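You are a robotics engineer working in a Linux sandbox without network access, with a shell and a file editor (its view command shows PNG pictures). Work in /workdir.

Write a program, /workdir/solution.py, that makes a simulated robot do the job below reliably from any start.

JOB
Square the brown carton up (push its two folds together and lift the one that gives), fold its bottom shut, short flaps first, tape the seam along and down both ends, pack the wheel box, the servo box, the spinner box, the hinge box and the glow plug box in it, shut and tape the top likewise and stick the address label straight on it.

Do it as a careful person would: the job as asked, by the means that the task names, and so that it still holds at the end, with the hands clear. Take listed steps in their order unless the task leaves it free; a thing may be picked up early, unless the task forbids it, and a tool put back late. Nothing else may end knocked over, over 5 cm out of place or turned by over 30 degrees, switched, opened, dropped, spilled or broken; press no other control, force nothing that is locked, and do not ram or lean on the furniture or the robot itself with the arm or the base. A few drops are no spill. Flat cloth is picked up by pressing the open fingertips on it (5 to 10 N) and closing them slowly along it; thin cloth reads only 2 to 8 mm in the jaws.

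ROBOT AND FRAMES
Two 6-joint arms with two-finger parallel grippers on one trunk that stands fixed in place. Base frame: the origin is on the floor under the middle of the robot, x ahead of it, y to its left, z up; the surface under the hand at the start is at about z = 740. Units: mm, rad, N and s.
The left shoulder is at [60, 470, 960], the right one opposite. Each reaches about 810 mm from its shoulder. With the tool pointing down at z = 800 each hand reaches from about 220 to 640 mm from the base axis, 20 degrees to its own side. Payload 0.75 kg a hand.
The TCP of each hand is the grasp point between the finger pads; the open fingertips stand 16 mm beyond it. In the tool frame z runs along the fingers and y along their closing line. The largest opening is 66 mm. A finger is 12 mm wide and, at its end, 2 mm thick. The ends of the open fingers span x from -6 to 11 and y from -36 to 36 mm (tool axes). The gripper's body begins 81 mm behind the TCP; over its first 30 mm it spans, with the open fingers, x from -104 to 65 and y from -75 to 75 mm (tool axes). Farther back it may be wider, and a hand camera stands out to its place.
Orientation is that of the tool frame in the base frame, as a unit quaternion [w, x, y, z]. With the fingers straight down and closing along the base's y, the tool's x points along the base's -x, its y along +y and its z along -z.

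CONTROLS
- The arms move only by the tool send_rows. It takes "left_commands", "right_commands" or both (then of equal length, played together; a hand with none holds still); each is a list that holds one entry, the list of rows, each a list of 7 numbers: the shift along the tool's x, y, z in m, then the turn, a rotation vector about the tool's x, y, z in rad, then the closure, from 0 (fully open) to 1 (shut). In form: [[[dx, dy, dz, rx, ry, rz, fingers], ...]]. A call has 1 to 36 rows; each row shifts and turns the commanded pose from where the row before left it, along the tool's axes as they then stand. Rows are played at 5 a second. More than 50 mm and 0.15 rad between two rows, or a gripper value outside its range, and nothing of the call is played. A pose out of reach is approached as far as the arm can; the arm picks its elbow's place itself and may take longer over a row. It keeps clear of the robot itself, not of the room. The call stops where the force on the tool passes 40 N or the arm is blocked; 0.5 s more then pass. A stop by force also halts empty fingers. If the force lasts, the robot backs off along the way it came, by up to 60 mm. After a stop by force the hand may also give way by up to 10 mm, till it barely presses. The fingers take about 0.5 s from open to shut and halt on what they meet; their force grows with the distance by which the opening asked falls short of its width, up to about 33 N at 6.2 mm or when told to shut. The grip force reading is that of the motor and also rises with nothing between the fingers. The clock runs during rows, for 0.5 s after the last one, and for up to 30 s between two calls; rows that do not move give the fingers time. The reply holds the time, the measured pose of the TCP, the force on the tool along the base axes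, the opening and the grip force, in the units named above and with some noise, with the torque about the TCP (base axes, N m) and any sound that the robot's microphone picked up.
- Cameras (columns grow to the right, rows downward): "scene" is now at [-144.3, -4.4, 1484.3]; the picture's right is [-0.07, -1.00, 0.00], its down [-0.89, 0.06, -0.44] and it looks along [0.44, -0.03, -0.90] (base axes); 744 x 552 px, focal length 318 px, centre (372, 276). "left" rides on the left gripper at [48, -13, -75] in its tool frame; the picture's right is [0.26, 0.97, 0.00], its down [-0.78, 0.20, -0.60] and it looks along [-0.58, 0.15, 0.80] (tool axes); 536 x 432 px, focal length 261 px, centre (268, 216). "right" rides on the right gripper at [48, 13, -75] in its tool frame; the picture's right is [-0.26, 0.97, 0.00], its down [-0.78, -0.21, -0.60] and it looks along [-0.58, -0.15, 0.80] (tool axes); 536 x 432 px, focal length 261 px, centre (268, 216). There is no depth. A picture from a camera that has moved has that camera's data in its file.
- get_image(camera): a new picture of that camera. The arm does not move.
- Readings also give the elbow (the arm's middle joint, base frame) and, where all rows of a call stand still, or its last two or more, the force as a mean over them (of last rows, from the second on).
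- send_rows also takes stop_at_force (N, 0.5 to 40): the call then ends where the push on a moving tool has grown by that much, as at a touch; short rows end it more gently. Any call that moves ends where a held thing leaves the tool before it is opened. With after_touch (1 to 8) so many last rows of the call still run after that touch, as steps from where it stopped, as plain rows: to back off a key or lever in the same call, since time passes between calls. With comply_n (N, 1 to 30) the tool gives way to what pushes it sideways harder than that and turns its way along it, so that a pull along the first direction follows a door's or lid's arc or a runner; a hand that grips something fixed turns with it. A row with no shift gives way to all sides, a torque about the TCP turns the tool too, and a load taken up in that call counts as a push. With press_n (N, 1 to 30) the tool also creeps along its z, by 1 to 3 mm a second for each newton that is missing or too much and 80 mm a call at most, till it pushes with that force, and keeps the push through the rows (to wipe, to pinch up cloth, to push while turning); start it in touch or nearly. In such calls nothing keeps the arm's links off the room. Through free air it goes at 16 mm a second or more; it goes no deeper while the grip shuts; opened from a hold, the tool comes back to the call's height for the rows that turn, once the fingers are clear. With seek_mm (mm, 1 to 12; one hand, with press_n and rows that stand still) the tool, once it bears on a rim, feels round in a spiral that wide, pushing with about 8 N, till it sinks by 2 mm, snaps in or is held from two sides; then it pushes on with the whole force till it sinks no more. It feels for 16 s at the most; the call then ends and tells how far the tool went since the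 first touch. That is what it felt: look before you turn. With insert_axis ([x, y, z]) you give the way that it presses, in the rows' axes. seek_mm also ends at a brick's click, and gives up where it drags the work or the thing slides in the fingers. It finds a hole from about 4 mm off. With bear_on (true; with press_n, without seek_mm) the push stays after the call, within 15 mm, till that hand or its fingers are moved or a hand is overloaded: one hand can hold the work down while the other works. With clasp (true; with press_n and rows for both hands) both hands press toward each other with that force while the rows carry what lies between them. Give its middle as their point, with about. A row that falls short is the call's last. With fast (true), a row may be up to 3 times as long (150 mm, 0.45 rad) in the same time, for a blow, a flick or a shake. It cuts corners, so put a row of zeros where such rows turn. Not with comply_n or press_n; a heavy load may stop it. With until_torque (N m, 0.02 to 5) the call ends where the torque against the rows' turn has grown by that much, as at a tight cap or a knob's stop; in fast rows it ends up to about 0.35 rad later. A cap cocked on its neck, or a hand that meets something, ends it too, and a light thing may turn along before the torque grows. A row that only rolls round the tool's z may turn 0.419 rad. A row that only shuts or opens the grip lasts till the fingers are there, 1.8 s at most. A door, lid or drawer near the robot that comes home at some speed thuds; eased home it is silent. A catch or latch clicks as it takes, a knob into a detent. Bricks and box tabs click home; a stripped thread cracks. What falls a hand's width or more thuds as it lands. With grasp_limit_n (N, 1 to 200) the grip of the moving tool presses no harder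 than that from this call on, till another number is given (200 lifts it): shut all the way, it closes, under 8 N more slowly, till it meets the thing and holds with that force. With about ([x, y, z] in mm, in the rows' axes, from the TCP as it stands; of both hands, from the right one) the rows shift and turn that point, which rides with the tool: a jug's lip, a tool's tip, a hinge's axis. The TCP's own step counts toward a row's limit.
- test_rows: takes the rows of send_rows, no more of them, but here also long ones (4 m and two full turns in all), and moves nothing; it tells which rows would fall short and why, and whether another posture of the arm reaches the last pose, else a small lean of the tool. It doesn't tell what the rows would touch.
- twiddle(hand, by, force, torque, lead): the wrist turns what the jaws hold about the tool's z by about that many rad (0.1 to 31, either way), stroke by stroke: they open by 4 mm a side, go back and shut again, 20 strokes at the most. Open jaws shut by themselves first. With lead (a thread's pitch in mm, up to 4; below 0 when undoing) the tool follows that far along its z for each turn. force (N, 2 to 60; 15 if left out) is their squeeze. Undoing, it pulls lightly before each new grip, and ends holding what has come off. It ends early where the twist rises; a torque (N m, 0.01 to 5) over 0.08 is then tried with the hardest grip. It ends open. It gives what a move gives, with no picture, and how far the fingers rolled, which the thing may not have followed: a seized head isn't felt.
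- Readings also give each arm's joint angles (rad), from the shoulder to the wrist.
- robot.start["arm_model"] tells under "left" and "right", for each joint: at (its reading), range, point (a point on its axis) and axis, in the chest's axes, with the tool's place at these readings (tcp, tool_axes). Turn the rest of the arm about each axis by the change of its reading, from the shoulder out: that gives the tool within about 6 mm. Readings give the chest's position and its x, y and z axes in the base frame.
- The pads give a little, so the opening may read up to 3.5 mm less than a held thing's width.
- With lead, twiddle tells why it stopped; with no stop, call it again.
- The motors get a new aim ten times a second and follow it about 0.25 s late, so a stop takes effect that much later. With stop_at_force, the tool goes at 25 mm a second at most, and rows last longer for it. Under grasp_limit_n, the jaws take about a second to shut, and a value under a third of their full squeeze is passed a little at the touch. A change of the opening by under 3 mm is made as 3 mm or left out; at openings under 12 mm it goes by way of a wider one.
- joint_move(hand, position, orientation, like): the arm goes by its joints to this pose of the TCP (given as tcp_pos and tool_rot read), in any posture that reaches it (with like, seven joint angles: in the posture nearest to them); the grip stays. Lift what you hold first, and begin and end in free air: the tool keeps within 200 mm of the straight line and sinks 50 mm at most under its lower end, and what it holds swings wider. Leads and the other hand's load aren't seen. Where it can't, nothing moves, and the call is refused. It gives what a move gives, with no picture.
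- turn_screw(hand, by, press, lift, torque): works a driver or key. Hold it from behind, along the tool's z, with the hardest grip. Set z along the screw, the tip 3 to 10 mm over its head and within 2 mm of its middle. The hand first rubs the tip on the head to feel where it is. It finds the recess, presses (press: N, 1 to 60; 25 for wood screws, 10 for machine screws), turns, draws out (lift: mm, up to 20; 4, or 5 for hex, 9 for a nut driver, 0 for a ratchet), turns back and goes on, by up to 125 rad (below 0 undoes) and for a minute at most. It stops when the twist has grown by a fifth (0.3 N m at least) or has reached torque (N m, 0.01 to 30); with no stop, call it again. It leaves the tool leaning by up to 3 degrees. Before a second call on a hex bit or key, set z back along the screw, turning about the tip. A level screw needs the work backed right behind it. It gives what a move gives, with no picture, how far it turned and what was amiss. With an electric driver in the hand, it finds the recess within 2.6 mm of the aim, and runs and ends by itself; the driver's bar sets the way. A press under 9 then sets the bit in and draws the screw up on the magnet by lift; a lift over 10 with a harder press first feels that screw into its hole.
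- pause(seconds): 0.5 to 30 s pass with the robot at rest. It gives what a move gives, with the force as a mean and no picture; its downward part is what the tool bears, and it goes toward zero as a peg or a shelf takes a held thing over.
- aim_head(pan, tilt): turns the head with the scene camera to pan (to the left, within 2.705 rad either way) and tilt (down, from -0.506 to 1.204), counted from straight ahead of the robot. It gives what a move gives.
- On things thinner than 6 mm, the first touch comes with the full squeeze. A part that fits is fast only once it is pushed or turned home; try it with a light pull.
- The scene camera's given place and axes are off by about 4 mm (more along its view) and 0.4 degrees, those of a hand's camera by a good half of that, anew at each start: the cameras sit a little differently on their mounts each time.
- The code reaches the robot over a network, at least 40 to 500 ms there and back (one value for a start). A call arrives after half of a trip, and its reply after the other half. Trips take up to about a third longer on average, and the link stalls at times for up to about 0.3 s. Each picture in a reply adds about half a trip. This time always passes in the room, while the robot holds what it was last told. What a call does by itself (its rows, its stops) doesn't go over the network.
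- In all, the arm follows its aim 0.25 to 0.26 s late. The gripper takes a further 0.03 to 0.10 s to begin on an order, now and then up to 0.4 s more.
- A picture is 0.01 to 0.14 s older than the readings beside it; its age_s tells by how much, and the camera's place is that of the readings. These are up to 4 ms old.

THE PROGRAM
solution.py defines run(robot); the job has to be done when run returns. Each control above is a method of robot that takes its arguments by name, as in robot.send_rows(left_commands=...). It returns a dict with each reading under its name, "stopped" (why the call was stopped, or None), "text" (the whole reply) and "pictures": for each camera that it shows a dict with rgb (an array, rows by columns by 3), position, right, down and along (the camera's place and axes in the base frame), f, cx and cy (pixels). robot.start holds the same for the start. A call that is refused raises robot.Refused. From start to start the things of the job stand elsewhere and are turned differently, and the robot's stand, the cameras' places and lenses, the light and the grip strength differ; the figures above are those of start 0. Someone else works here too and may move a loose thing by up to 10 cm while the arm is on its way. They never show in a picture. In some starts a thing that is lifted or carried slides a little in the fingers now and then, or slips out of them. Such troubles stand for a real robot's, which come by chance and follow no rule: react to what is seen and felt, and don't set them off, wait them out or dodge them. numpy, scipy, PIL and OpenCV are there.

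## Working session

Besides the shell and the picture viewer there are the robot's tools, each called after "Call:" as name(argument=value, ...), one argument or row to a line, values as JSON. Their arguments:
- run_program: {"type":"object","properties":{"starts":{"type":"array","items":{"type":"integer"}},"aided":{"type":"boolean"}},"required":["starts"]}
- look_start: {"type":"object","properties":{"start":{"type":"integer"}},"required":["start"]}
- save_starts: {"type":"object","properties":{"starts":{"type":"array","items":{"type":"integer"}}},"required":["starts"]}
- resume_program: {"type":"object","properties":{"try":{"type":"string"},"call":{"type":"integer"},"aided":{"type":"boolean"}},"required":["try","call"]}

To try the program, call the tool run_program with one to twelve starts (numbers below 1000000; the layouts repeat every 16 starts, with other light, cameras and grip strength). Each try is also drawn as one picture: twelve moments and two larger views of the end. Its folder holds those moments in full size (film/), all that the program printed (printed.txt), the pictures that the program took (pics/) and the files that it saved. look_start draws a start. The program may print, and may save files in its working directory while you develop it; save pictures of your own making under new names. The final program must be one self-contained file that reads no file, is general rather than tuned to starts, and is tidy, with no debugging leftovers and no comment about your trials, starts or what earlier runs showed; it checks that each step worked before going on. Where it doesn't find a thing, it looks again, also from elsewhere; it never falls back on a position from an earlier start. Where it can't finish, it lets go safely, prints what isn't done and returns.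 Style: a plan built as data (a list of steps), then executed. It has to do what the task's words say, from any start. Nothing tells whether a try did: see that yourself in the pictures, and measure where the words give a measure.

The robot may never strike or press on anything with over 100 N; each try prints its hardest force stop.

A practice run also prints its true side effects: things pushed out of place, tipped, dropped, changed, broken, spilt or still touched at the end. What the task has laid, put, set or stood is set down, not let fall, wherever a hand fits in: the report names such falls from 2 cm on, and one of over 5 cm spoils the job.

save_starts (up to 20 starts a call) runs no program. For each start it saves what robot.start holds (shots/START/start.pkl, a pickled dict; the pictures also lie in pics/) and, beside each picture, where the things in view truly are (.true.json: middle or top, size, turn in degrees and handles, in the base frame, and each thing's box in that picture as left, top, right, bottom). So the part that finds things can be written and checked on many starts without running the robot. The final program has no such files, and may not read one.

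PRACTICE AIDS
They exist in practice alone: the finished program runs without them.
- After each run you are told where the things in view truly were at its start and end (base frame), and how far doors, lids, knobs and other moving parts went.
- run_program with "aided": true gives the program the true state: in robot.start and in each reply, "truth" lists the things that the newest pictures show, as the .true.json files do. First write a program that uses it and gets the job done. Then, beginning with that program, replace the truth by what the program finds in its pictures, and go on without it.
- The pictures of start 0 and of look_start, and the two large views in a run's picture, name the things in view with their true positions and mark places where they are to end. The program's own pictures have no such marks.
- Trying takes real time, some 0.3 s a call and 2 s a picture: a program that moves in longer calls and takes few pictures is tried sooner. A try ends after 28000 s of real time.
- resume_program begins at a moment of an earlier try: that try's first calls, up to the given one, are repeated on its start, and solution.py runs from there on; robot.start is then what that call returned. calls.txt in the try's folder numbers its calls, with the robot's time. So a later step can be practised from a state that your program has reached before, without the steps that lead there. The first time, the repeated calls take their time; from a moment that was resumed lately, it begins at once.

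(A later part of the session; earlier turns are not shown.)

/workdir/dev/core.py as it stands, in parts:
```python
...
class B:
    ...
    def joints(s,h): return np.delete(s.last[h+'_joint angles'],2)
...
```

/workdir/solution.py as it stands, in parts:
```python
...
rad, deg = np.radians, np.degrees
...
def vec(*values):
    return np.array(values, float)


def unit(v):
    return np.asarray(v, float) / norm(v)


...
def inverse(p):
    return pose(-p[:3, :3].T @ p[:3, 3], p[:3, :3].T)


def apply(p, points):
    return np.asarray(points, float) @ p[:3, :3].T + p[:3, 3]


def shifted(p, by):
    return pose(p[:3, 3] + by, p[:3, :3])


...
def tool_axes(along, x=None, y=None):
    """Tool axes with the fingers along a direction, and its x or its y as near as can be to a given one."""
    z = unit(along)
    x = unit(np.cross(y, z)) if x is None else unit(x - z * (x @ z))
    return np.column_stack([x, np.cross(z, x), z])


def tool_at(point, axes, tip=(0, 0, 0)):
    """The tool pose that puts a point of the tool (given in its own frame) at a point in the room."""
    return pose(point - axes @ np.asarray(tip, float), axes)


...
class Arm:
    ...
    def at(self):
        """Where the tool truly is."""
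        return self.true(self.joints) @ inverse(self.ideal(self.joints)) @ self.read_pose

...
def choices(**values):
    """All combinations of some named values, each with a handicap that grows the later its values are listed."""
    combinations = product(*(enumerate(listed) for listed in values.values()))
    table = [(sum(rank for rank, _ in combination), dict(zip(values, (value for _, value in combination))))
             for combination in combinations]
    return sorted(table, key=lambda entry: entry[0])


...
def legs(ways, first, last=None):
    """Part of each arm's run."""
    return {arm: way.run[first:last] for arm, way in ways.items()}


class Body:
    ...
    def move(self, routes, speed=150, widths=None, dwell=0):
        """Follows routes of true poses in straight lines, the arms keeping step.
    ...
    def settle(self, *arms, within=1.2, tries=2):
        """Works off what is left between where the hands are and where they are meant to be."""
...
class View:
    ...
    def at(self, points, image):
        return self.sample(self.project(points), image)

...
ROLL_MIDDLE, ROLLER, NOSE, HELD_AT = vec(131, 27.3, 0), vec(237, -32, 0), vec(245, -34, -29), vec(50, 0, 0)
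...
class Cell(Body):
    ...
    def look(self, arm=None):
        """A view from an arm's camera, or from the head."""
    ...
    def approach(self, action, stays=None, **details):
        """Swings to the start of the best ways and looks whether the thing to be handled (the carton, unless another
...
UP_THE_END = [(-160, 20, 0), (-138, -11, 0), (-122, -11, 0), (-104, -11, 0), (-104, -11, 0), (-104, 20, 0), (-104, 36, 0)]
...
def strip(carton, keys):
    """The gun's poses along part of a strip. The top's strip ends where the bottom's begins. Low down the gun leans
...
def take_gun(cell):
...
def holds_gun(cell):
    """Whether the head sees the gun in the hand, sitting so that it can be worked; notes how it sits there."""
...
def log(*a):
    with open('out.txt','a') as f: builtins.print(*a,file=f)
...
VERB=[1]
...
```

```bash
cd /workdir && cat src/10_core.py
```

```text
from collections import namedtuple
from copy import copy
from itertools import product

import cv2
import numpy as np
from scipy.optimize import least_squares
from scipy.spatial import cKDTree
from scipy.spatial.transform import Rotation

# Lengths are in mm, angles in rad unless a name or call says degrees. A pose is a 4x4 matrix.

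PI = np.pi
X, Y, Z = np.eye(3)
rad, deg = np.radians, np.degrees
norm = np.linalg.norm

BENCH = 740.0


class Trouble(Exception):
    """A step cannot be carried out or has not worked."""


class Mishap(Trouble):
    """The same, with the hands among the things, so that they have to go back the way they came."""


class Slip(Trouble):
    """What a hand held has left its fingers, and may now lie where the hand came from."""


# ---------------------------------------------------------------- geometry

def vec(*values):
    return np.array(values, float)


def unit(v):
    return np.asarray(v, float) / norm(v)


def wrap(angle, period=2 * PI):
    return (angle + period / 2) % period - period / 2


def rot(turn):
    return cv2.Rodrigues(np.asarray(turn, float))[0]


def rot_x(a):
    c, s = np.cos(a), np.sin(a)
    return np.array([[1, 0, 0], [0, c, -s], [0, s, c]])


def rot_y(a):
    c, s = np.cos(a), np.sin(a)
    return np.array([[c, 0, s], [0, 1, 0], [-s, 0, c]])


def rot_z(a):
    c, s = np.cos(a), np.sin(a)
    return np.array([[c, -s, 0], [s, c, 0], [0, 0, 1]])


def turn_of(matrix):
    return Rotation.from_matrix(matrix[:3, :3]).as_rotvec()


def pose(place=(0, 0, 0), axes=np.eye(3)):
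    result = np.eye(4)
    result[:3, :3], result[:3, 3] = axes, place
    return result


def inverse(p):
    return pose(-p[:3, :3].T @ p[:3, 3], p[:3, :3].T)


def apply(p, points):
    return np.asarray(points, float) @ p[:3, :3].T + p[:3, 3]


def shifted(p, by):
    return pose(p[:3, 3] + by, p[:3, :3])


def turned(p, turn, about):
    return pose(about, rot(turn)) @ pose(-np.asarray(about, float)) @ p


def blend(a, b, share):
    return pose(a[:3, 3] + share * (b[:3, 3] - a[:3, 3]), a[:3, :3] @ rot(share * turn_of(inverse(a) @ b)))


def gap(a, b):
    """Distance and angle between two poses."""
    return norm(a[:3, 3] - b[:3, 3]), norm(turn_of(inverse(a) @ b))


def between(keys, parts=4):
    """Rows of numbers in even steps from each key row to the next."""
    keys = np.array(keys, float)
    return [keys[0]] + [a + (b - a) * (k + 1) / parts for a, b in zip(keys, keys[1:]) for k in range(parts)]


def heading(angle):
    return vec(np.cos(angle), np.sin(angle), 0)


def yaw_of(v):
    return np.arctan2(v[1], v[0])


def tool_axes(along, x=None, y=None):
    """Tool axes with the fingers along a direction, and its x or its y as near as can be to a given one."""
    z = unit(along)
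    x = unit(np.cross(y, z)) if x is None else unit(x - z * (x @ z))
    return np.column_stack([x, np.cross(z, x), z])


def tool_at(point, axes, tip=(0, 0, 0)):
    """The tool pose that puts a point of the tool (given in its own frame) at a point in the room."""
    return pose(point - axes @ np.asarray(tip, float), axes)


def spins(angles, axis):
    """Rotation matrices about one base axis, for an array of angles."""
    i, j = (axis + 1) % 3, (axis + 2) % 3
    m = np.zeros(angles.shape + (3, 3))
    m[..., axis, axis], m[..., i, i], m[..., j, j] = 1, np.cos(angles), np.cos(angles)
    m[..., j, i], m[..., i, j] = np.sin(angles), -np.sin(angles)
    return m


def box_distance(frame, half, points):
    """Signed distance of points from a box."""
    beyond = np.abs(apply(inverse(frame), points)) - half
    return norm(np.maximum(beyond, 0), axis=-1) + np.minimum(beyond.max(-1), 0)


def block(low, high, frame=np.eye(4)):
    """A box as its frame and half sizes, from two opposite corners in some frame."""
    return frame @ pose((vec(*high) + low) / 2), (vec(*high) - low) / 2


# ---------------------------------------------------------------- one arm

STAND = block((-420, -900, 0), (178, 900, 833))
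UPPER_ARM, FOREARM, HAND = vec(59.55, 0, 300), 300.0, 199.75
JOINT_LOW = vec(-3.054, -1.815, 0.035, -3.054, -1.832, -3.054)
JOINT_HIGH = vec(3.054, 1.221, 3.106, 3.054, 2.199, 3.054)
FULL_OPENING = 66.0


def hand_balls(width):
    """Balls (x, y, z, radius in the tool frame) that cover a hand."""
    fingers = [(2, side * (width / 2 + out), z, radius) for side in (1, -1)
               for out, z, radius in ((1, 11, 9), (5, -8, 14), (10, -33, 20), (14, -61, 27))]
    rail = [(x, y, -96, 25) for x in (-12, 17) for y in (-57, -19, 19, 57)]
    cameras = [(-82, 0, -112, 40), (-45, 0, -120, 26), (48, 0, -85, 28)]
    return np.array(fingers + rail + cameras + [(0, 0, z, 42) for z in (-135, -170, -200)], float)


class Arm:
    """Kinematics, calibration and friction model of one arm. Joint vectors are as the motors read them."""

    def __init__(self, side, start):
        self.side = side
        self.sign = 1 if side == 'right' else -1
        self.shoulder = vec(*start['arm_model'][side]['point'][1]) + vec(*start['chest position']).round()
        self.errors = np.zeros(18)  # joint zeros (6), base shift and turn (6), camera shift and turn (6)
        self.take(start)
        self.restart()
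        self.closure = 0.0
        self.hold(None)

    def take(self, reply):
        w, x, y, z = reply[self.side + '_tool_rot']
        self.read_pose = pose(reply[self.side + '_tcp_pos'], Rotation.from_quat([x, y, z, w]).as_matrix())
        self.joints = np.delete(reply[self.side + '_joint angles'], 2)
        self.width, self.force = reply[self.side + '_width'], vec(*reply[self.side + '_ft_force'])

    def hold(self, name, grasp=np.eye(4), balls=(), way_back=()):
        """Notes what the hand carries: the tool's pose and covering balls (x, y, z, radius) in the thing's frame,
        and the poses by which it is put back, the last of them after the fingers have opened."""
        self.held, self.grasp, self.load, self.way_back = name, grasp, np.reshape(balls, (-1, 4)), list(way_back)
        self.girth = self.width

    def restart(self):
        """The commanded pose has become the measured one."""
        self.commanded = self.read_pose.copy()
        self.aim = self.joints.copy()
        self.lean = np.zeros(6)
        self.trim = np.zeros(6)

    def chain(self, q):
        """Elbow, wrist and tool pose of the ideal arm."""
        s = self.sign
        upper = rot_z(s * q[0]) @ rot_y(q[1])
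        fore = upper @ rot_y(q[2])
        elbow = self.shoulder + upper @ UPPER_ARM
        wrist = elbow + FOREARM * fore[:, 2]
        axes = fore @ rot_z(s * q[3]) @ rot_y(q[4]) @ rot_z(s * q[5])
        return elbow, wrist, pose(wrist + HAND * axes[:, 2], axes)

    def ideal(self, q):
        return self.chain(q)[2]

    def balls(self, q, width=None):
        """Centres and radii of balls that cover the arm and its load, for an array of joint vectors."""
        q, s = q + self.errors[:6], self.sign
        upper = spins(s * q[..., 0], 2) @ spins(q[..., 1], 1)
        fore = upper @ spins(q[..., 2], 1)
        axes = fore @ spins(s * q[..., 3], 2) @ spins(q[..., 4], 1) @ spins(s * q[..., 5], 2)
        above = self.shoulder + vec(0.5, 0.75, 1)[:, None] * (upper @ UPPER_ARM)[..., None, :]
        links = above[..., -1:, :] + np.linspace(60, FOREARM, 5)[:, None] * fore[..., None, :, 2]
        load = np.c_[apply(inverse(self.grasp), self.load[:, :3]), self.load[:, 3]]
        hand = np.vstack([hand_balls(self.width if width is None else width), load])
        held = links[..., -1:, :] + (hand[:, :3] + HAND * Z) @ np.swapaxes(axes, -1, -2)
        centres = apply(self.base_error(self.errors), np.concatenate([above, links, held], -2))
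        return centres, np.r_[[48] * 3, [40] * 5, hand[:, 3]]

    def base_error(self, errors):
        return shifted(turned(np.eye(4), errors[9:12], self.shoulder), errors[6:9])

    def true(self, q, errors=None):
        errors = self.errors if errors is None else errors
        return self.base_error(errors) @ self.ideal(q + errors[:6])

    @property
    def at(self):
        """Where the tool truly is."""
        return self.true(self.joints) @ inverse(self.ideal(self.joints)) @ self.read_pose

    @property
    def goal(self):
        """Where the tool is meant to be."""
        return self.true(self.aim)

    def postures(self, target):
        """The joint vectors (wrist bent one way or the other) that put the tool at a true pose."""
        p, s = inverse(self.base_error(self.errors)) @ target, self.sign
        w = p[:3, 3] - HAND * p[:3, 2] - self.shoulder
        upper = norm(UPPER_ARM)
        cosine = (w @ w - upper ** 2 - FOREARM ** 2) / (2 * upper * FOREARM)
        if abs(cosine) > 0.995:
            return []
        bend, kink = np.arccos(cosine), np.arctan2(UPPER_ARM[0], UPPER_ARM[2])
        slope = np.arctan2(np.hypot(w[0], w[1]), w[2])
        lift = slope - np.arctan2(FOREARM * np.sin(bend), upper + FOREARM * np.cos(bend)) - kink
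        m = (rot_z(yaw_of(w)) @ rot_y(lift + bend + kink)).T @ p[:3, :3]
        return [vec(s * yaw_of(w), lift, bend + kink, s * np.arctan2(k * m[1, 2], k * m[0, 2]),
                    k * np.arccos(np.clip(m[2, 2], -1, 1)), s * np.arctan2(k * m[2, 1], -k * m[2, 0]))
                - self.errors[:6] for k in (1, -1)]

    @staticmethod
    def slack(q):
        return min((q - JOINT_LOW).min(), (JOINT_HIGH - q).min())

    def follow(self, poses, q=None):
        """The joints along a run of true poses, or None where the arm cannot follow it."""
        q, track = self.aim if q is None else q, []
        for p in poses:
            options = [q + wrap(option - q) for option in self.postures(p)]
            if not options:
                return None
            q = min(options, key=lambda option: np.abs(option - q).sum())
            if self.slack(q) < 0.02:
                return None
            track.append(q)
        return track

    def ways(self, poses):
        """The joint tracks by which the arm can follow a run of true poses, each with how awkward it is."""
        if not poses or not all(self.postures(p) for p in poses):
            return []
        dense = poses[:1] + [blend(a, b, k / 3) for a, b in zip(poses, poses[1:]) for k in (1, 2, 3)]
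        tracks = filter(None, (self.follow(dense, wrap(q)) for q in self.postures(poses[0])))
        return [(self.awkwardness(np.array(track)), np.array(track)) for track in tracks]

    def awkwardness(self, track):
        travel = np.abs(np.diff(track, axis=0, prepend=[self.aim])).sum()
        cramped, straight = 0.25 - self.slack(track), 0.35 - np.abs(track[:, 4]).min()
        stretched = 0.55 - track[:, 2].min()
        return 0.3 * travel + 30 * max(0, cramped) + 30 * max(0, straight) + 15 * max(0, stretched)

    def command_for(self, q):
        """Aims at these joints; returns the joints to command, given that each trails by its friction."""
        self.lean = np.clip(self.lean + (q - self.aim) / 0.0015, -1, 1)
        self.aim = q
        reach = norm((self.chain(q)[1] - self.shoulder)[:2])
        rising = vec(-3, 2, 0, -3, -2, -4)
        falling = vec(2, 18 + 0.048 * reach, 15, 4, 4.5, 2)
        lag = (rising + falling + self.lean * (rising - falling)) / 2000
        return np.clip(q - lag - self.trim, JOINT_LOW + 0.004, JOINT_HIGH - 0.004)


# ---------------------------------------------------------------- both arms and the head

ROW_TIME, ROWS_PER_CALL = 0.2, 36
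MARGIN = 25.0


def closure_for(width):
    return float(np.clip(1 - width / FULL_OPENING, 0, 1))


def choices(**values):
    """All combinations of some named values, each with a handicap that grows the later its values are listed."""
    combinations = product(*(enumerate(listed) for listed in values.values()))
    table = [(sum(rank for rank, _ in combination), dict(zip(values, (value for _, value in combination))))
             for combination in combinations]
    return sorted(table, key=lambda entry: entry[0])


# Something that one hand does, or two in step. make(cell, arm, **option) gives a hand's run of poses; two hands take
# the same of the shared options. On their way the hands keep clear of all that they are not meant to touch.
Motion = namedtuple('Motion', 'make sides width touched shared options')
# One way for an arm to make a motion: the option taken, its run of poses, its joint track and what it costs.
Way = namedtuple('Way', 'option run track cost')
BOTH = 'left right'


def motion(sides, width, touched=('carton',), shared=choices(), **options):
    return lambda make: Motion(make, sides.split(), width, touched, shared, choices(**options))


def legs(ways, first, last=None):
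    """Part of each arm's run."""
    return {arm: way.run[first:last] for arm, way in ways.items()}


class Body:
    """Moves the arms to true poses."""

    def __init__(self, robot):
        self.robot = robot
        self.left, self.right = Arm('left', robot.start), Arm('right', robot.start)
        self.arms = (self.left, self.right)
        self.trail = []  # each arm's joints and closure, row by row, since the hands were last in free air

    def surroundings(self):
        return {'bench': block((-500, -1500, 0), (1300, 1500, BENCH - 20)), 'own stand': STAND,
                'own head': block((-320, -150, 1380), (-60, 150, 1600))}

    def obstacles(self, *touched):
        """Everything known that the hands have to keep clear of, as boxes by name."""
        return {name: box for name, box in self.surroundings().items() if name not in touched}

    def other(self, arm):
        return self.left if arm is self.right else self.right

    def call(self, control, **arguments):
        try:
            reply = getattr(self.robot, control)(**arguments)
        except self.robot.Refused as refusal:
            raise Trouble(f'{control} was refused: {refusal}')
        if 'left_tcp_pos' in reply:
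            for arm in self.arms:
                arm.take(reply)
        return reply

    def wait(self, seconds):
        self.call('pause', seconds=seconds)

    def go_by_joints(self, arm, q):
        target = arm.ideal(q)
        x, y, z, w = Rotation.from_matrix(target[:3, :3]).as_quat().tolist()
        reply = self.call('joint_move', hand=arm.side, position=target[:3, 3].tolist(), orientation=[w, x, y, z],
                          like=np.insert(q, 2, 0).tolist())
        arm.restart()
        self.trail = []
        if reply['stopped']:
            raise Trouble(f"the {arm.side} arm was stopped: {reply['stopped']}")
        arm.commanded = target

    def anchor(self, arm):
        """Makes the commanded pose known again, with the hand in free air."""
        self.go_by_joints(arm, arm.joints - vec(0, 0.015, 0.005, 0, 0, 0))

    def play(self, tracks, widths=None):
        """Plays joint tracks, one entry a row."""
        count = max(len(track) for track in tracks.values())
        tracks = {arm: list(track) + [track[-1]] * (count - len(track)) for arm, track in tracks.items()}
        poses, closures, strides, before = {}, {}, [], {arm: (arm.aim, arm.closure) for arm in self.arms}
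        for arm, track in tracks.items():
            strides.append(np.abs(np.diff(track, axis=0, prepend=[arm.aim])).max(1))
            poses[arm] = [arm.commanded] + [arm.ideal(arm.command_for(q)) for q in track]
            width = (widths or {}).get(arm)
            closures[arm] = ([arm.closure] * count if width is None else
                             [closure_for(w) for w in np.broadcast_to(width, count)])
        trail = [before] + [{**before, **{arm: (tracks[arm][i], closures[arm][i]) for arm in tracks}} for i in range(count)]
        rows = {arm: [] for arm in tracks}
        for i in range(count):
            steps = [gap(p[i], p[i + 1]) for p in poses.values()]
            parts = int(max(*(max(d / 49, a / 0.147) for d, a in steps), np.max(strides, 0)[i] / 0.28)) + 1
            for arm, p in poses.items():
                for k in range(parts):
                    step = inverse(blend(p[i], p[i + 1], k / parts)) @ blend(p[i], p[i + 1], (k + 1) / parts)
                    rows[arm].append([*(step[:3, 3] / 1000).tolist(), *turn_of(step).tolist(), closures[arm][i]])
        for first in range(0, len(rows[arm]), ROWS_PER_CALL):
            commands = {arm.side + '_commands': [rows[arm][first:first + ROWS_PER_CALL]] for arm in tracks}
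            reply = self.call('send_rows', **commands)
            for arm in tracks:
                arm.closure = commands[arm.side + '_commands'][0][-1][6]
            stop = reply['stopped'] or next((key for key in reply if 'out of reach' in key), None)
            if stop:
                for arm in tracks:
                    arm.restart()
                reached = np.argmin([sum(norm(row[arm][0] - arm.joints) for arm in tracks) for row in trail])
                self.trail += trail[:reached + 1]
                raise (Slip if 'left the tool' in stop else Mishap)(f'a move was cut short: {stop}')
        self.trail += trail
        for arm in tracks:
            arm.commanded = poses[arm][-1]

    def retrace(self):
        """Undoes what the hands, fingers and all, have done since they were last in free air."""
        trail = self.trail[::-1]
        for arm in self.arms:
            self.anchor(arm)
        if trail:
            self.play({arm: [row[arm][0] for row in trail] for arm in self.arms},
                      {arm: [FULL_OPENING * (1 - row[arm][1]) for row in trail] for arm in self.arms})
        for arm in self.arms:
            if arm.closure < 1:
                arm.hold(None)

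    def withdraw(self):
        """Opens the hands a little, and draws them straight back and then up, as far as there is room."""
        for arm in self.arms:
            arm.hold(None)
            self.anchor(arm)
        self.grip({arm: max(arm.width, 20) for arm in self.arms})
        for arm in self.arms:
            for length, height in product((60, 30, 0), (280, 200, 120)):
                back = shifted(arm.goal, -length * arm.goal[:3, 2])
                route = [back, shifted(back, max(0, BENCH + height - back[2, 3]) * Z)]
                track = arm.follow(route)
                if track and min(self.gaps(arm, np.array(track), None, self.obstacles('carton'), ()).values()) > -12:
                    self.move({arm: route}, speed=100)
                    break

    def move(self, routes, speed=150, widths=None, dwell=0):
        """Follows routes of true poses in straight lines, the arms keeping step.
        The speed, and a hand's width, is one number or one for each pose of the route."""
        routes = {arm: [arm.goal] + (route if isinstance(route, list) else [route]) for arm, route in routes.items()}
        poses, done = {arm: [] for arm in routes}, []
        count = max(len(route) for route in routes.values()) - 1
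        for i, pace in enumerate(np.broadcast_to(speed, count)):
            ends = {arm: (route[min(i, len(route) - 1)], route[min(i + 1, len(route) - 1)])
                    for arm, route in routes.items()}
            time = max(max(d / pace, a / 0.65) for d, a in (gap(*leg) for leg in ends.values()))
            shares = np.linspace(0, 1, max(1, int(np.ceil(time / ROW_TIME - 0.05))) + 1)[1:]
            done += list(i + shares)
            for arm, leg in ends.items():
                poses[arm] += [blend(*leg, share) for share in shares]
        tracks = {arm: arm.follow(poses[arm]) for arm in routes}
        for arm, track in tracks.items():
            if track is None:
                raise Mishap(f'the {arm.side} arm cannot reach {routes[arm][-1][:3, 3].round()}')
        widths = {arm: np.interp(done + done[-1:] * dwell, 1 + np.arange(np.size(w)), np.ravel(w))
                  for arm, w in (widths or {}).items()}
        self.play({arm: track + [track[-1]] * dwell for arm, track in tracks.items()}, widths)

    def grip(self, widths, rows=4):
        self.play({arm: [arm.aim] * rows for arm in widths}, widths)

    def settle(self, *arms, within=1.2, tries=2):
        """Works off what is left between where the hands are and where they are meant to be."""
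        for _ in range(tries):
            off = [arm for arm in arms if gap(arm.at, arm.goal)[0] > within]
            if not off:
                return
            for arm in off:
                miss = arm.joints - arm.aim
                moved = np.abs(miss) > 0.0012
                same_way = moved & (np.sign(-miss) == np.sign(arm.lean))
                arm.trim = np.clip(arm.trim + np.where(same_way, miss, 0), -0.06, 0.06)
                arm.lean = np.where(moved, np.sign(-miss), arm.lean)
            self.play({arm: [arm.aim] * 2 for arm in off})

    def gaps(self, arm, track, width, obstacles, others):
        """How near an arm's track comes to each obstacle, and to the other arm on its track."""
        centres, radii = arm.balls(track, width)
        gaps = {name: (box_distance(*box, centres) - radii).min() for name, box in obstacles.items()}
        if len(others):
            far_centres, far_radii = self.other(arm).balls(np.array(others), width)
            spans = norm(centres[::3, :, None] - far_centres[::3, None], axis=-1) - radii[:, None] - far_radii
            gaps['other arm'] = spans.min()
        return gaps

    def best_way(self, arm, make, options, width, obstacles, others=()):
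        """Of the runs that the options give, the one that suits the arm best and leaves it most room."""
        best = None
        for handicap, option in options:
            if best and handicap + 1 > best.cost:
                break
            run = make(self, arm, **option)
            for awkwardness, track in arm.ways(run):
                gaps = vec(*self.gaps(arm, track, width, obstacles, others).values())
                cost = handicap + awkwardness + 0.4 * np.maximum(0, 12 - gaps).sum()
                if gaps.min() > -12 and (best is None or cost < best.cost):
                    best = Way(option, run, track, cost)
        return best

    def weigh(self, action, **details):
        """The least cost at which a motion can be made, and each arm's way in it."""
        arms, obstacles = [getattr(self, side) for side in action.sides], self.obstacles(*action.touched)
        least, best = np.inf, None
        for handicap, common in action.shared:
            if handicap + 2 > least:
                break
            ways, others = {}, [self.other(arms[0]).aim] if len(arms) == 1 and 'other arm' not in action.touched else ()
            for arm in arms:
                options = [(rank, {**option, **common, **details}) for rank, option in action.options]
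                way = self.best_way(arm, action.make, options, action.width, obstacles, others)
                if not way:
                    break
                ways[arm], others = way, way.track
            cost = handicap + sum(way.cost for way in ways.values())
            if len(ways) == len(arms) and cost < least:
                least, best = cost, ways
        return least, best

    def choose(self, action, **details):
        ways = self.weigh(action, **details)[1]
        if not ways:
            raise Trouble(f'no way is found for the {action.make.__name__.replace("_", " ")}')
        return ways

    def supposing(self, **changes):
        """A copy to plan with, in which some things are otherwise."""
        supposed = copy(self)
        vars(supposed).update(changes)
        return supposed

    def visit(self, targets, widths=None):
        """Swings each hand that can get there to the best of some poses. Returns the arms that went."""
        ways = {arm: self.best_way(arm, lambda *_, target: [target], choices(target=poses), None, self.obstacles())
                for arm, poses in targets.items()}
        ways = {arm: way for arm, way in ways.items() if way}
        if ways:
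            self.trail = []
            self.swing(ways, widths)
        return list(ways)

    def pinch(self, name, widths, tolerance):
        """Shuts hands on a thing, of which each is to find a known width between its fingers."""
        self.grip(dict.fromkeys(widths, 0))
        if any(abs(arm.width - width) > tolerance for arm, width in widths.items()):
            raise Mishap(f'the fingers have missed the {name}')

    def make_sure_of(self, arm):
        """Checks, in free air, that a hand still has what it took."""
        name = arm.held
        if arm.width < arm.girth - 6:
            arm.hold(None)
            raise Trouble(f'the {name} has slipped out of the fingers')

    def put_back(self, arm):
        """Sets down what a hand holds where it was taken from."""
        route, ways = arm.way_back, arm.ways(arm.way_back)
        if not ways:
            raise Trouble(f'no way is found to put the {arm.held} back')
        cost, track = min(ways, key=lambda way: way[0])
        self.trail = []
        self.swing({arm: Way(None, route, track, cost)})
        self.move({arm: route[1:-1]}, speed=np.linspace(160, 90, len(route) - 2), dwell=1)
        self.grip({arm: arm.girth + 18})
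        arm.hold(None)
        self.move({arm: route[-1]})

    def detour(self, arm, end, others):
        """A short, smooth curve of joint vectors to the end that keeps clear of everything known."""
        boxes = [*self.obstacles().values(), block((-500, -1500, 0), (1300, 1500, BENCH + 55))]
        far_centres, far_radii = self.other(arm).balls(np.array(others))
        far = cKDTree(far_centres.reshape(-1, 3))

        def clearance(q):
            centres, radii = arm.balls(q)
            spans, which = far.query(centres, distance_upper_bound=150)
            gaps = [spans - np.take(far_radii, which, mode='wrap')] + [box_distance(*box, centres) for box in boxes]
            return np.stack([(each - radii).min(-1) for each in gaps], -1)

        s = np.linspace(0, 1, 33)[:, None]
        straight = arm.aim + s * (end - arm.aim)
        bumps = np.hstack([3 * s * (1 - s) ** 2, 3 * s ** 2 * (1 - s)])
        first, last = clearance(straight[[0, -1]])
        rise = min(150, 0.5 * norm(arm.balls(end)[0] - arm.balls(arm.aim)[0], axis=1).mean())
        wanted = np.minimum(MARGIN, np.minimum(first + rise * s, last + rise * (1 - s)))

        def judge(bends):
            curves = straight + bumps @ bends
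            short = np.maximum(0, wanted - clearance(curves)).max(-1)
            beyond = np.maximum(0, np.maximum(JOINT_LOW + 0.02 - curves, curves - JOINT_HIGH + 0.02))
            length = norm(np.diff(curves, axis=1) * (2, 2, 1.5, 1, 1, 1), axis=2).sum(1)
            return length + 0.04 * short.sum(1) + 0.1 * short.max(1) + 50 * beyond.sum((1, 2)), short.max(1)

        dice = np.random.default_rng(0)
        best = np.zeros((2, 6))
        for spread in (0.3, 0.7, 1.2):
            if judge(best[None])[1][0] < 6:
                return straight + bumps @ best
            middle, scatter = np.tile(vec(0, -0.3, -0.1, 0, 0, 0), (2, 1)), np.full((2, 6), spread)
            for _ in range(8):
                bends = np.concatenate([[best], middle + scatter * dice.normal(size=(31, 2, 6))])
                elite = bends[np.argsort(judge(bends)[0])[:6]]
                best, middle, scatter = elite[0], elite.mean(0), 0.5 * scatter + 0.5 * elite.std(0)
        if judge(best[None])[1][0] > MARGIN - 6:
            raise Trouble(f'the {arm.side} arm finds no free way to {arm.true(end)[:3, 3].round()}')
        return straight + bumps @ best

    def swing(self, ways, widths=None, speed=240, turning=0.7):
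        """Goes through free air to where each arm's way begins. Empty hands open to their widths meanwhile."""
        tracks, widths = {}, {arm: width for arm, width in (widths or {}).items() if not arm.held}
        for arm, way in ways.items():
            other = self.other(arm)
            others = tracks.get(other, [other.aim, ways[other].track[0] if other in ways else other.aim])
            curve = self.detour(arm, way.track[0], others)
            poses = [arm.ideal(q) for q in curve]
            steps = np.array([gap(a, b) for a, b in zip(poses, poses[1:])]) / (speed, turning)
            times = np.maximum(steps.max(1), np.abs(np.diff(curve, axis=0)).max(1) / (1.7 * turning))
            clock = np.r_[0, np.cumsum(times + 1e-6)]
            ticks = np.linspace(0, clock[-1], int(np.ceil(clock[-1] / ROW_TIME)) + 1)
            tracks[arm] = np.column_stack([np.interp(ticks, clock, joint) for joint in curve.T])
        for arm, track in tracks.items():
            straight = np.flatnonzero(np.abs(track[:, 4]) < 0.25)
            if len(straight) and track[:, 4].min() < 0 < track[:, 4].max():
                # Rows cannot lead a wrist through its straight position, so the robot's joint move does that stretch.
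                self.play({arm: track[:straight[0] + 1]}, widths)
                self.go_by_joints(arm, track[straight[-1]])
                tracks[arm] = track[straight[-1]:]
        self.play({arm: track[min(1, len(track) - 1):] for arm, track in tracks.items()}, widths)
        for arm in ways:
            if np.abs(arm.joints - arm.aim).max() > 0.3:
                self.go_by_joints(arm, arm.aim)
```

```bash
cd /workdir && W=220 tools/brief 79 47 | head -80
```

```text
VARIANT 30 50 19
 gun (array([-1.1, -0.1, -22.5]), array([0 , 4.8, -0]))
 free read [-143 -1 37] lean -0.0 T [7 12 -5] w 21.8 g 23.7 true [-138 1 39] lean -0 cart [3 77 0]
 at -112 read [-123 0 36] lean 2.0 T [14 9 53] w 21.8 g 24.6 true [-123 2 37] lean 3 cart [6 79 1]
 at -105 read [-117 1 37] lean 2.3 T [15 14 60] w 22.1 g 24.2 true [-122 4 37] lean 5 cart [6 79 1]
 TEXT 104 [heard: rip]
 at -98 read [-110 2 38] lean 2.2 T [11 9 64] w 22.5 g 24.2 true [-123 5 35] lean 7 cart [7 79 1]
 TEXT 108 [heard: rip]
 at -91 read [-103 1 37] lean 2.4 T [7 8 60] w 23.0 g 24.0 true [-121 8 34] lean 9 cart [7 79 1]
 gun (array([2.2, -2.3, 9.1]), array([0 , -2.5, 0]))
 TEXT 116 [heard: snap]
VARIANT 42 60 19
 gun (array([0.3, -1.7, -14.4]), array([0 , 3.3, -0]))
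 free read [-144 4 40] lean 0.1 T [4 18 -4] w 21.8 g 23.6 true [-141 6 39] lean 0 cart [3 77 0]
 at -112 read [-121 4 39] lean 1.6 T [8 19 50] w 21.8 g 23.8 true [-123 5 38] lean 3 cart [6 79 1]
 at -105 read [-117 5 38] lean 1.7 T [9 13 52] w 22.0 g 24.0 true [-123 7 36] lean 4 cart [6 79 1]
 TEXT 150 [heard: rip]
 at -98 read [-112 5 38] lean 2.2 T [6 13 62] w 22.1 g 23.9 true [-120 5 36] lean 6 cart [7 79 1]
 TEXT 154 [heard: rip]
 at -91 read [-106 4 38] lean 2.2 T [4 12 57] w 22.7 g 24.3 true [-122 4 33] lean 8 cart [7 79 1]
 gun (array([1.2, -1.5, -0.9]), array([-0 , 0.5, -0]))
 TEXT 162 [heard: snap]
VARIANT 30 60 23
 gun (array([-0.9, -0.5, -21.8]), array([0 , 5.3, -0]))
 free read [-143 -0 39] lean -0.2 T [14 17 -4] w 22.0 g 23.8 true [-139 1 42] lean -0 cart [4 78 0]
 at -112 read [-123 2 38] lean 1.6 T [10 12 46] w 22.0 g 24.3 true [-122 4 39] lean 2 cart [6 79 1]
 at -105 read [-118 2 39] lean 2.0 T [13 12 56] w 22.0 g 24.0 true [-121 3 38] lean 4 cart [7 79 1]
 TEXT 196 [heard: rip]
 at -98 read [-110 2 38] lean 1.9 T [13 15 61] w 22.3 g 23.6 true [-121 2 37] lean 6 cart [9 81 1]
 TEXT 199 [heard: snap]
 TEXT 200 [heard: rip]
 at -91 read [-105 2 39] lean 2.0 T [12 11 61] w 23.0 g 23.9 true [-119 4 36] lean 8 cart [8 80 1]
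 gun (array([1.5, -1.6, 2.5]), array([-0 , -0.4, 0]))
 TEXT 208 [heard: snap]
VARIANT 37 60 23
 gun (array([-0.2, -0.9, -19.8]), array([-0 , 4.3, -0]))
 free read [-144 -3 41] lean 0.2 T [8 12 -5] w 22.0 g 24.2 true [-140 -1 43] lean -0 cart [4 78 0]
 at -112 read [-122 -2 40] lean 1.7 T [8 11 47] w 22.0 g 24.4 true [-122 -1 40] lean 3 cart [6 79 1]
 at -105 read [-117 -0 39] lean 2.2 T [7 11 56] w 22.0 g 23.7 true [-121 -1 39] lean 4 cart [6 80 1]
 TEXT 242 [heard: rip]
 at -98 read [-111 -4 41] lean 2.3 T [9 11 61] w 22.3 g 24.3 true [-121 -4 40] lean 7 cart [8 80 1]
 TEXT 245 [heard: snap]
 TEXT 246 [heard: rip]
 at -91 read [-106 -3 41] lean 2.7 T [8 13 67] w 22.9 g 24.1 true [-119 -2 38] lean 8 cart [9 81 1]
 gun (array([1.1, -1.1, 0.6]), array([0., -0., 0]))
 TEXT 254 [heard: snap]
```

```bash
cd /workdir && cat > dev/x13.py <<'EOF'
def true_roller(cell):
    cell.robot.get_image(camera='scene'); T=cell.robot.truth; g=T.get('blue tape gun'); F=inverse(cell.carton.frame)
    if not g or not g.get('handles'): return 'no truth'
    h,c=apply(F,g['handles'][0]),apply(F,g['centre']); d=unit(c-h); z=unit(Y-d*(d@Y)); y=np.cross(z,d); a=np.arctan2(18.5,95.5)
    gx,gy=np.cos(a)*d-np.sin(a)*y,np.sin(a)*d+np.cos(a)*y
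    roller=c+(237-95.5)*gx+(-32-18.5)*gy
    w=T.get('brown carton inside') or {}; k=T.get('brown carton') or {}
    return f"true {roller.round()} lean {deg(np.arctan2(-gx[0],-gx[2])):.0f} cart {apply(F,k['centre']).round() if k else ''}"
def experiment(cell,number):
    global gun_grasp, work_with_the_gun
    VERB[0]=0; left,right=cell.arms; data=[]
    def roll(keys, speed=35, lift=0):
        cell.move({right: [shifted(gun, lift * Z) @ right.grasp for gun in strip(cell.carton, keys)]}, speed)
        L=cell.robot.last; data.append((right.joints.copy(),right.commanded.copy(),right.aim.copy(),right.read_pose.copy(),L['right_ft_force'],L['right_ft_torque'],keys[-1]))
        g=right.at@inverse(right.grasp); gg=inverse(cell.carton.frame)@g
        return f"read {apply(gg,ROLLER).round()} lean {deg(np.arctan2(-gg[0,0],-gg[2,0])):.1f} T {(100*g[:3,:3].T@L['right_ft_torque']).round()} w {right.width} g {L['right_grasp_force']}"
    tilt,x,depth=30,60,21
    gun_grasp=lambda t:tool_at(vec(x,0,-depth), tool_axes((np.sin(rad(t)), 0, -np.cos(rad(t))), y=-Y), 17 * Z)
    work_with_the_gun=work_with_the_gun._replace(options=choices(tilt=(tilt,), roll=(0, 5, 9), swivel=(10, 30)))
    take_gun(cell); holds_gun(cell)
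    holding = cell.approach(hold_on_both_flaps)
    cell.move(legs(holding, 1), speed=50)
    roll(UP_THE_END[:1], 120); cell.settle(right)
    for lean in (22,12,-25):
        try:
            roll([(-145,0,lean)],70); log('LEAN',lean,'free',roll([(-145,44,lean)]),true_roller(cell))
            for s in (-114,-109,-104,-99,-94):
                roll([(-140,0,lean)],100); log('  at',s,roll([(s,0,lean),(s,44,lean)]),true_roller(cell)); roll([(-140,44,lean)],100)
        except Trouble as t: log('fail',t)
    roll([(-190,100,10),(-190,0,15)],100); log('FINE')
    roll([(-135,0,15)],70)
    for s in range(-120,-93,4): log('  in',s,roll([(s,0,15)]))
    for h in range(5,60,5): log('  up',h,roll([(-96,h,15)]))
    cell.look()
    pickle.dump(data,open('data.pkl','wb'))
EOF
ls runs/074_start47/*.pkl | head -20; grep -n "state_" solution.py | head -3; cat tools/build.py | head -60
```

```text
runs/074_start47/state_01.pkl
runs/074_start47/state_02.pkl
runs/074_start47/state_03.pkl
runs/074_start47/state_04.pkl
runs/074_start47/state_05.pkl
runs/074_start47/state_06.pkl
runs/074_start47/state_07.pkl
runs/074_start47/state_08.pkl
runs/074_start47/state_09.pkl
runs/074_start47/state_10.pkl
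runs/074_start47/v001s.pkl
runs/074_start47/v018s.pkl
runs/074_start47/v019s.pkl
runs/074_start47/v020s.pkl
runs/074_start47/v021s.pkl
runs/074_start47/v022s.pkl
runs/074_start47/v023s.pkl
runs/074_start47/v024s.pkl
runs/074_start47/v025s.pkl
runs/074_start47/v026s.pkl
2353:    pickle.dump((r.n,number,r.k,cell),open(f'state_{name}.pkl','wb')); cell.robot=r; cell.doubtful=d
# build.py [last=N] [exp=dev/x.py] [runs/X/state_NN.pkl] -> solution.py = src + harness (+ experiment, + embedded state)
# build.py final -> solution.py = src/*.py
import os,json,sys,glob,base64,zlib,ast,pickletools
s='\n\n'.join(open(f).read() for f in sorted(glob.glob('/workdir/src/*.py')))
A=sys.argv[1:]; opt=dict(a.split('=') for a in A if '=' in a); st=[a for a in A if a.endswith('.pkl')]
if 'final' not in A:
    s+=open('/workdir/dev/harness.py').read()+(open(opt['exp']).read() if 'exp' in opt else '')+'\nLAST=%s\n'%opt.get('last',99)
    blobs=[]
    for f in st:   # several states: the one whose camera matches robot.start is used
        raw=open(f,'rb').read(); d=os.path.dirname(f); n=next(a for o,a,p in pickletools.genops(raw) if o.name.startswith('BININT'))
        key={c:json.load(open(g[0]))['f'] for c in('scene','left','right') for g in [glob.glob(f'/workdir/runs/*_{d.split("_")[-1]}/pics/000_{c}.json')] if g}
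        blobs.append((key,base64.b64encode(zlib.compress(raw)).decode())); print(os.path.basename(d),'call',n)
    s+='STATE=%r\n'%blobs
ast.parse(s); open(opt.get('out','/workdir/solution.py'),'w').write(s)
```

```bash
cd /workdir && cat dev/harness.py 2>/dev/null | head -120; ls dev
```

```text
# ================= development harness =================
import pickle, builtins, base64, traceback, zlib, time, sys, types
np.set_printoptions(precision=1, suppress=True, linewidth=200)
def log(*a):
    with open('out.txt','a') as f: builtins.print(*a,file=f)
def register():
    m=sys.modules.setdefault('sol',types.ModuleType('sol'))
    for k,v in list(globals().items()):
        if isinstance(v,type) and v.__module__ in('<run_path>','__main__','sol'): v.__module__='sol'; setattr(m,k,v)
class Spy:
    def __init__(s,robot): s.r=robot; s.start=robot.start; s.Refused=robot.Refused; s.n=0; s.truth={}; s.k=0; s.t=0; s.step=''; s.last=robot.start
    def __getattr__(s,name):
        f=getattr(s.r,name)
        def g(**kw):
            r=f(**kw)
            if name!='test_rows': s.n+=1
            if 't' in r: s.t=r['t']; s.last=r
            if name=='get_image': s.truth={t['name']:t for t in r.get('truth',[])}; s.pic=r['pictures'][kw['camera']]
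            extra=[l for l in r['text'].split('\n') if not l.startswith(('t:','left_','right_','left joints','right joints','chest','head','stops so','taken'))]
            if extra and name!='test_rows': log('     TEXT',s.n,[e[:200] for e in extra])
            return r
        return g
VERB=[1]
_play=Body.play
def _p(self,tracks,widths=None):
    goals={a:a.true(t[-1]) for a,t in tracks.items()}
    try: _play(self,tracks,widths)
    finally:
      if VERB[0]: log(f'    m {self.robot.n:3d} {self.robot.t:4.0f}s',*[f"{a.side[0]}{g[:3,3].round().astype(int)} e{a.at[:3,3]-g[:3,3]} {deg(gap(a.at,g)[1]):.1f} F{vec(*self.robot.last[a.side+'_ft_force']).round().astype(int)} w{a.width}" for a,g in goals.items()])
Body.play=_p
_choose=Body.choose
def _c(self,action,**details):
    ways=_choose(self,action,**details); width,obstacles,make=action.width,self.obstacles(*action.touched),action.make
    for a,w in ways.items():
        g=self.gaps(a,w.track,width,obstacles,ways[self.other(a)].track if len(ways)>1 else [self.other(a).aim])
        log('   way',make.__name__,a.side[0],{k:(plan_of(v).round() if np.ndim(v)==2 else v) for k,v in w.option.items()},'cost %.1f'%w.cost,'slack %.2f q5 %.2f q3 %.2f'%(a.slack(w.track),np.abs(w.track[:,4]).min(),w.track[:,2].min()),{k:round(v) for k,v in g.items() if v<12 and k!='bench'})
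    return ways
Body.choose=_c
def truth_line(T):
    s=' '.join(''.join(w[0] for w in n.split()[2:])+'='+str(int(t['now'])) for n,t in sorted(T.items()) if 'now' in t and 'brown' in n)
    for n in('brown carton','brown carton inside'):
        if n in T: s+=f" {n[-3:]}{T[n].get('centre') or T[n].get('top')} {T[n]['yaw']} {T[n].get('tilt')}"
    return s
_look=Cell.look
def _l(self,arm=None):
    v=_look(self,arm); r=self.robot; r.k+=1; p=r.pic; cam=arm.side if arm else 'scene'
    if hasattr(r,'r') and r.step!='survey the bench' or not arm:
        f=f'v{r.k:03d}{cam[0]}'; cv2.imwrite(f+'.png',p['rgb'][:,:,::-1],[cv2.IMWRITE_PNG_COMPRESSION,1])
        pickle.dump(dict(pose=v.pose,f=p['f'],cx=p['cx'],cy=p['cy'],balls=v.balls,screens=v.screens,grey=self.greys.get(cam),truth=r.truth,step=r.step,call=r.n,mat=self.mat,at=[a.at for a in self.arms],grasp=[a.grasp for a in self.arms],
            carton=self.carton and (self.carton.stance,self.carton.plan,self.carton.corner,self.carton.flaps)),open(f+'.pkl','wb'))
        log('    look',f,r.n,truth_line(r.truth) if not arm else '')
    return v
Cell.look=_l
_see=Cell.see_carton
def _s(self,*o):
    c=_see(self,*o); log('   carton',c.stance,c.plan[:2].round(),'az %.0f corner %.0f'%(deg(c.plan[2]),deg(c.corner)),deg(c.flaps).round(),'sup %.2f'%c.support); return c
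Cell.see_carton=_s
_init=Trouble.__init__
def _t(self,*a): log('  TROUBLE',*a); _init(self,*a)
Trouble.__init__=_t
def save(cell,name,number=0):
    r=cell.robot; cell.robot=None; register()
    d=cell.doubtful; cell.doubtful=None if d is None else d.astype('u1')
    pickle.dump((r.n,number,r.k,cell),open(f'state_{name}.pkl','wb')); cell.robot=r; cell.doubtful=d
def begin(robot):
    if not STATE: return Cell(robot),0
    register(); S=robot.start; states=[pickle.loads(zlib.decompress(base64.b64decode(e[1]))) for e in STATE]
    def off(i):
        if 'right_tcp_pos' in S: return sum(norm(a.read_pose[:3,3]-S[a.side+'_tcp_pos']) for a in states[i][3].arms)
        return sum(abs(STATE[i][0].get(c,0)-p['f']) for c,p in (S.get('pictures') or {}).items())
    robot.n,number,robot.k,cell=states[min(range(len(states)),key=off)]; cell.robot=robot
    if cell.doubtful is not None: cell.doubtful=np.float32(cell.doubtful)
    for k,v in dict(trail=[],attempt=0,label_on_top=None,gun_place=cell.gun).items(): cell.__dict__.setdefault(k,v)
    for a in cell.arms:
        if not hasattr(a,'grasp'): a.hold(None)
        a.__dict__.setdefault('force',np.zeros(3))
    return cell,number
def steps(cell,first,last=99):
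    for number,step in list(enumerate(PLAN))[first:last]:
        r=cell.robot; r.step=step.name; log(f'== {number} {step.name} (call {r.n}, {r.t:.0f}s, cpu {time.process_time():.0f})')
        def check(*a,step=step):
            ok=step.check(*a)
            if not ok: log('  CHECK FAILED',step.name)
            return ok
        amiss=carry_out(cell,step._replace(check=check))
        if amiss: log('GAVE UP',step.name,amiss); let_go(cell)
        if amiss and step.needed: return False
        save(cell,f'{number+1:02d}',number+1)
    log('END',cell.robot.n,'%.0fs'%cell.robot.t); return True
def experiment(cell,number): steps(cell,number,LAST)
def run(robot):
    try: experiment(*begin(Spy(robot)))
    except Exception: log(traceback.format_exc())
base0.py
cal2v.py
cal_start2.py
core.py
e10.py
e11.py
e12.py
e13.py
e14.py
e15.py
e16.py
e17.py
e18.py
e19.py
e2.py
e20.py
e21.py
e22.py
e23.py
e24.py
e25.py
e26.py
e27.py
e28.py
e29.py
e3.py
e30.py
e4.py
e5.py
e6.py
e7.py
e8.py
e9.py
harness.py
lib1.py
lib2.py
old
r1.py
r2.py
r3.py
r4.py
x1.py
x10.py
x11.py
x12.py
x13.py
x2.py
x3.py
x4.py
x5.py
x6.py
x8.py
x9.py
xl.py
```

```bash
cd /workdir && python3 tools/build.py exp=dev/x13.py runs/074_start47/state_07.pkl
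```

```text
074_start47 call 72
```

Call:
resume_program(
  try="074_start47",
  call=72,
  aided=true,
)

```text
start 47: the program ran to its end; ended at 329 s after 109 calls; force stops 0; side effects: sc carton back bottom is still touched; sc carton front bottom is still touched; sc gun is still touched; picture: runs/080_start47/film.png
truly, at the start (base frame, mm): brown carton middle [470.0, 90.0, 742.0], turned -90.0 degrees; wheel box middle [593.0, 424.0, 753.0], turned 84.0 degrees; brown carton inside top [425.0, 90.0, 818.0], turned -90.0 degrees; servo box middle [423.0, 299.0, 755.0], turned -132.0 degrees; spinner box middle [333.0, 334.0, 760.0], turned -58.0 degrees; hinge box middle [342.0, 470.0, 750.0], turned 83.0 degrees; glow plug box middle [435.0, 464.0, 751.0], turned 82.0 degrees; address label middle [605.0, -275.0, 815.0], turned -90.0 degrees; brown carton back bottom flap middle [381.0, -60.0, 751.0], turned to 0.0 degrees (shut 90.0, open 0.0); brown carton back wall middle [470.0, -60.0, 751.0], turned to 178.0 degrees (shut 90.0, open 0.0); brown carton front bottom flap middle [381.0, 90.0, 742.0], turned to 0.0 degrees (shut 90.0, open 0.0); brown carton left bottom flap middle [385.0, 125.0, 748.0], turned to 0.0 degrees (shut 90.0, open 0.0); brown carton back top flap middle [559.0, -60.0, 751.0], turned to 0.0 degrees (shut 90.0, open 0.0); brown carton left wall middle [470.0, 125.0, 748.0], turned to 2.0 degrees (shut 90.0, open 0.0); brown carton front top flap middle [559.0, 90.0, 742.0], turned to 0.0 degrees (shut 90.0, open 0.0); brown carton left top flap middle [555.0, 125.0, 748.0], turned to 0.0 degrees (shut 90.0, open 0.0)
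truly, at the end (base frame, mm): brown carton middle [310.0, -145.0, 867.0], turned -41.0 degrees; wheel box middle [593.0, 424.0, 753.0], turned 84.0 degrees; brown carton inside top [358.0, -86.0, 913.0], turned -41.0 degrees; servo box middle [423.0, 299.0, 755.0], turned -132.0 degrees; spinner box middle [333.0, 334.0, 760.0], turned -58.0 degrees; hinge box middle [342.0, 470.0, 750.0], turned 83.0 degrees; glow plug box middle [435.0, 464.0, 751.0], turned 82.0 degrees; address label middle [605.0, -275.0, 815.0], turned -90.0 degrees; brown carton left bottom flap middle [304.0, -41.0, 910.0], turned to 93.2 degrees (shut 90.0, open 0.0); brown carton front bottom flap middle [333.0, -115.0, 920.0], turned to 88.1 degrees (shut 90.0, open 0.0); brown carton back bottom flap middle [389.0, -62.0, 920.0], turned to 90.4 degrees (shut 90.0, open 0.0); brown carton left wall middle [279.0, -15.0, 865.0], turned to 87.4 degrees (shut 90.0, open 0.0); blue tape gun middle [457.0, -166.0, 1051.0], turned -46.0 degrees; brown carton back wall middle [416.0, -33.0, 870.0], turned to 92.6 degrees (shut 90.0, open 0.0); brown carton right bottom flap middle [418.0, -136.0, 915.0], turned to 94.1 degrees (shut 90.0, open 0.0); brown carton left top flap middle [282.0, -16.0, 780.0], turned to 0.0 degrees (shut 90.0, open 0.0)
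truly, parts that move: brown carton back bottom flap turns from 90 (shut) to 0 (open) degrees: 0 at the start, 0 to 90.4 on the way, 90.4 at the end; brown carton back wall turns from 90 (shut) to 0 (open) degrees: 178 at the start, 92.5 to 178 on the way, 92.6 at the end; brown carton front bottom flap turns from 90 (shut) to 0 (open) degrees: 0 at the start, 0 to 90.3 on the way, 88.1 at the end; brown carton left bottom flap turns from 90 (shut) to 0 (open) degrees: 0 at the start, 0 to 93.3 on the way, 93.2 at the end; brown carton back top flap turns from 90 (shut) to 0 (open) degrees: 0 at the start, 0 to 1.4 on the way, 1.4 at the end; brown carton left wall turns from 90 (shut) to 0 (open) degrees: 2 at the start, 2 to 87.5 on the way, 87.4 at the end; brown carton front top flap turns from 90 (shut) to 0 (open) degrees: 0 at the start, -1.3 to 2.1 on the way, -0.8 at the end; brown carton left top flap turns from 90 (shut) to 0 (open) degrees: 0 at the start, 0 to 0 on the way, 0 at the end
```

```bash
cd /workdir && W=220 tools/brief 80 47 | head -90
```

```text
 gun (array([-1.9, -1.8, -32.5]), array([0 , 9.3, -0]))
LEAN 22 free read [-136 -1 36] lean 21.1 T [3 15 -13] w 22.0 g 24.0 true [-133 0 38] lean 21 cart [3 77 0]
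 at -114 read [-116 -1 37] lean 22.3 T [-1 21 25] w 22.0 g 24.3 true [-121 -2 38] lean 24 cart [6 79 1]
 at -109 read [-110 1 38] lean 22.1 T [-1 16 24] w 22.3 g 24.0 true [-123 -1 40] lean 27 cart [7 78 1]
 at -104 read [-106 0 39] lean 22.1 T [-0 15 27] w 22.7 g 23.8 true [-121 -2 39] lean 27 cart [8 77 1]
 at -99 read [-101 -1 39] lean 22.1 T [6 14 23] w 23.0 g 23.4 true [-119 -2 39] lean 28 cart [8 77 1]
 at -94 read [-98 -0 40] lean 22.4 T [6 14 29] w 23.0 g 23.9 true [-117 1 38] lean 28 cart [10 77 1]
LEAN 12 free read [-143 0 38] lean 11.6 T [5 21 -11] w 21.8 g 24.4 true [-142 -1 30] lean 11 cart [4 74 0]
 at -114 read [-121 -1 39] lean 13.3 T [4 13 41] w 21.8 g 23.5 true [-123 -4 31] lean 14 cart [5 75 1]
 at -109 read [-117 -0 39] lean 13.3 T [10 12 53] w 21.8 g 24.2 true [-120 -2 30] lean 14 cart [7 76 1]
 at -104 read [-114 -1 39] lean 13.6 T [6 12 60] w 21.8 g 24.1 true [-118 -2 30] lean 15 cart [9 77 1]
 at -99 read [-109 -1 39] lean 13.7 T [6 14 56] w 22.0 g 24.5 true [-117 0 30] lean 16 cart [10 78 1]
 TEXT 133 [heard: rip]
 TEXT 134 [heard: snap]
 at -94 read [-102 -2 39] lean 13.1 T [6 17 52] w 22.7 g 23.6 true [-118 2 31] lean 18 cart [10 78 1]
LEAN -25 free read [-148 -2 35] lean -24.7 T [8 18 10] w 21.8 g 24.0 true [-144 4 23] lean -24 cart [4 74 0]
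 at -114 read [-126 -0 31] lean -22.9 T [9 21 60] w 21.8 g 23.9 true [-122 4 18] lean -22 cart [5 75 1]
 at -109 read [-123 -1 31] lean -22.9 T [11 15 63] w 22.0 g 24.6 true [-122 4 17] lean -21 cart [5 75 1]
 at -104 read [-119 -0 30] lean -22.3 T [7 21 77] w 22.1 g 23.6 true [-123 3 13] lean -19 cart [6 76 1]
 at -99 read [-113 -0 29] lean -22.5 T [6 13 76] w 22.9 g 24.1 true [-121 4 9] lean -17 cart [6 76 1]
 at -94 read [-109 -1 29] lean -22.2 T [6 16 80] w 23.4 g 24.0 true [-121 3 4] lean -15 cart [6 76 1]
FINE
 in -120 read [-124 -2 -4] lean 15.6 T [10 8 21] w 21.8 g 23.5
 in -116 read [-123 -1 -3] lean 16.0 T [20 29 53] w 21.8 g 24.0
 in -112 read [-122 -1 -3] lean 16.3 T [13 24 50] w 21.8 g 24.0
 in -108 read [-121 -0 -2] lean 16.7 T [13 11 59] w 22.0 g 24.1
 in -104 read [-118 0 -2] lean 16.8 T [18 12 58] w 22.0 g 24.5
 in -100 read [-116 0 -1] lean 17.0 T [14 6 69] w 22.1 g 24.1
 in -96 read [-113 -1 -0] lean 17.2 T [17 5 68] w 22.5 g 24.2
 up 5 read [-108 -1 2] lean 16.4 T [13 3 66] w 22.7 g 24.2
 up 10 read [-105 -1 5] lean 16.1 T [7 6 54] w 22.7 g 23.7
 up 15 read [-103 -2 10] lean 15.8 T [8 9 41] w 22.7 g 23.6
 up 20 read [-102 -2 13] lean 15.7 T [10 16 41] w 22.7 g 24.1
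 up 25 read [-101 -2 19] lean 15.6 T [7 15 31] w 22.7 g 24.1
 up 30 read [-100 -2 24] lean 15.5 T [6 13 34] w 22.7 g 23.6
 up 35 read [-99 -3 29] lean 15.4 T [6 17 35] w 22.7 g 24.1
 up 40 read [-99 -3 34] lean 15.4 T [10 13 27] w 22.7 g 23.8
 up 45 read [-99 -3 39] lean 15.4 T [6 13 24] w 22.7 g 24.0
 up 50 read [-99 -2 44] lean 15.5 T [5 21 32] w 22.7 g 24.2
 up 55 read [-99 -3 48] lean 15.6 T [7 14 39] w 22.7 g 24.0
```

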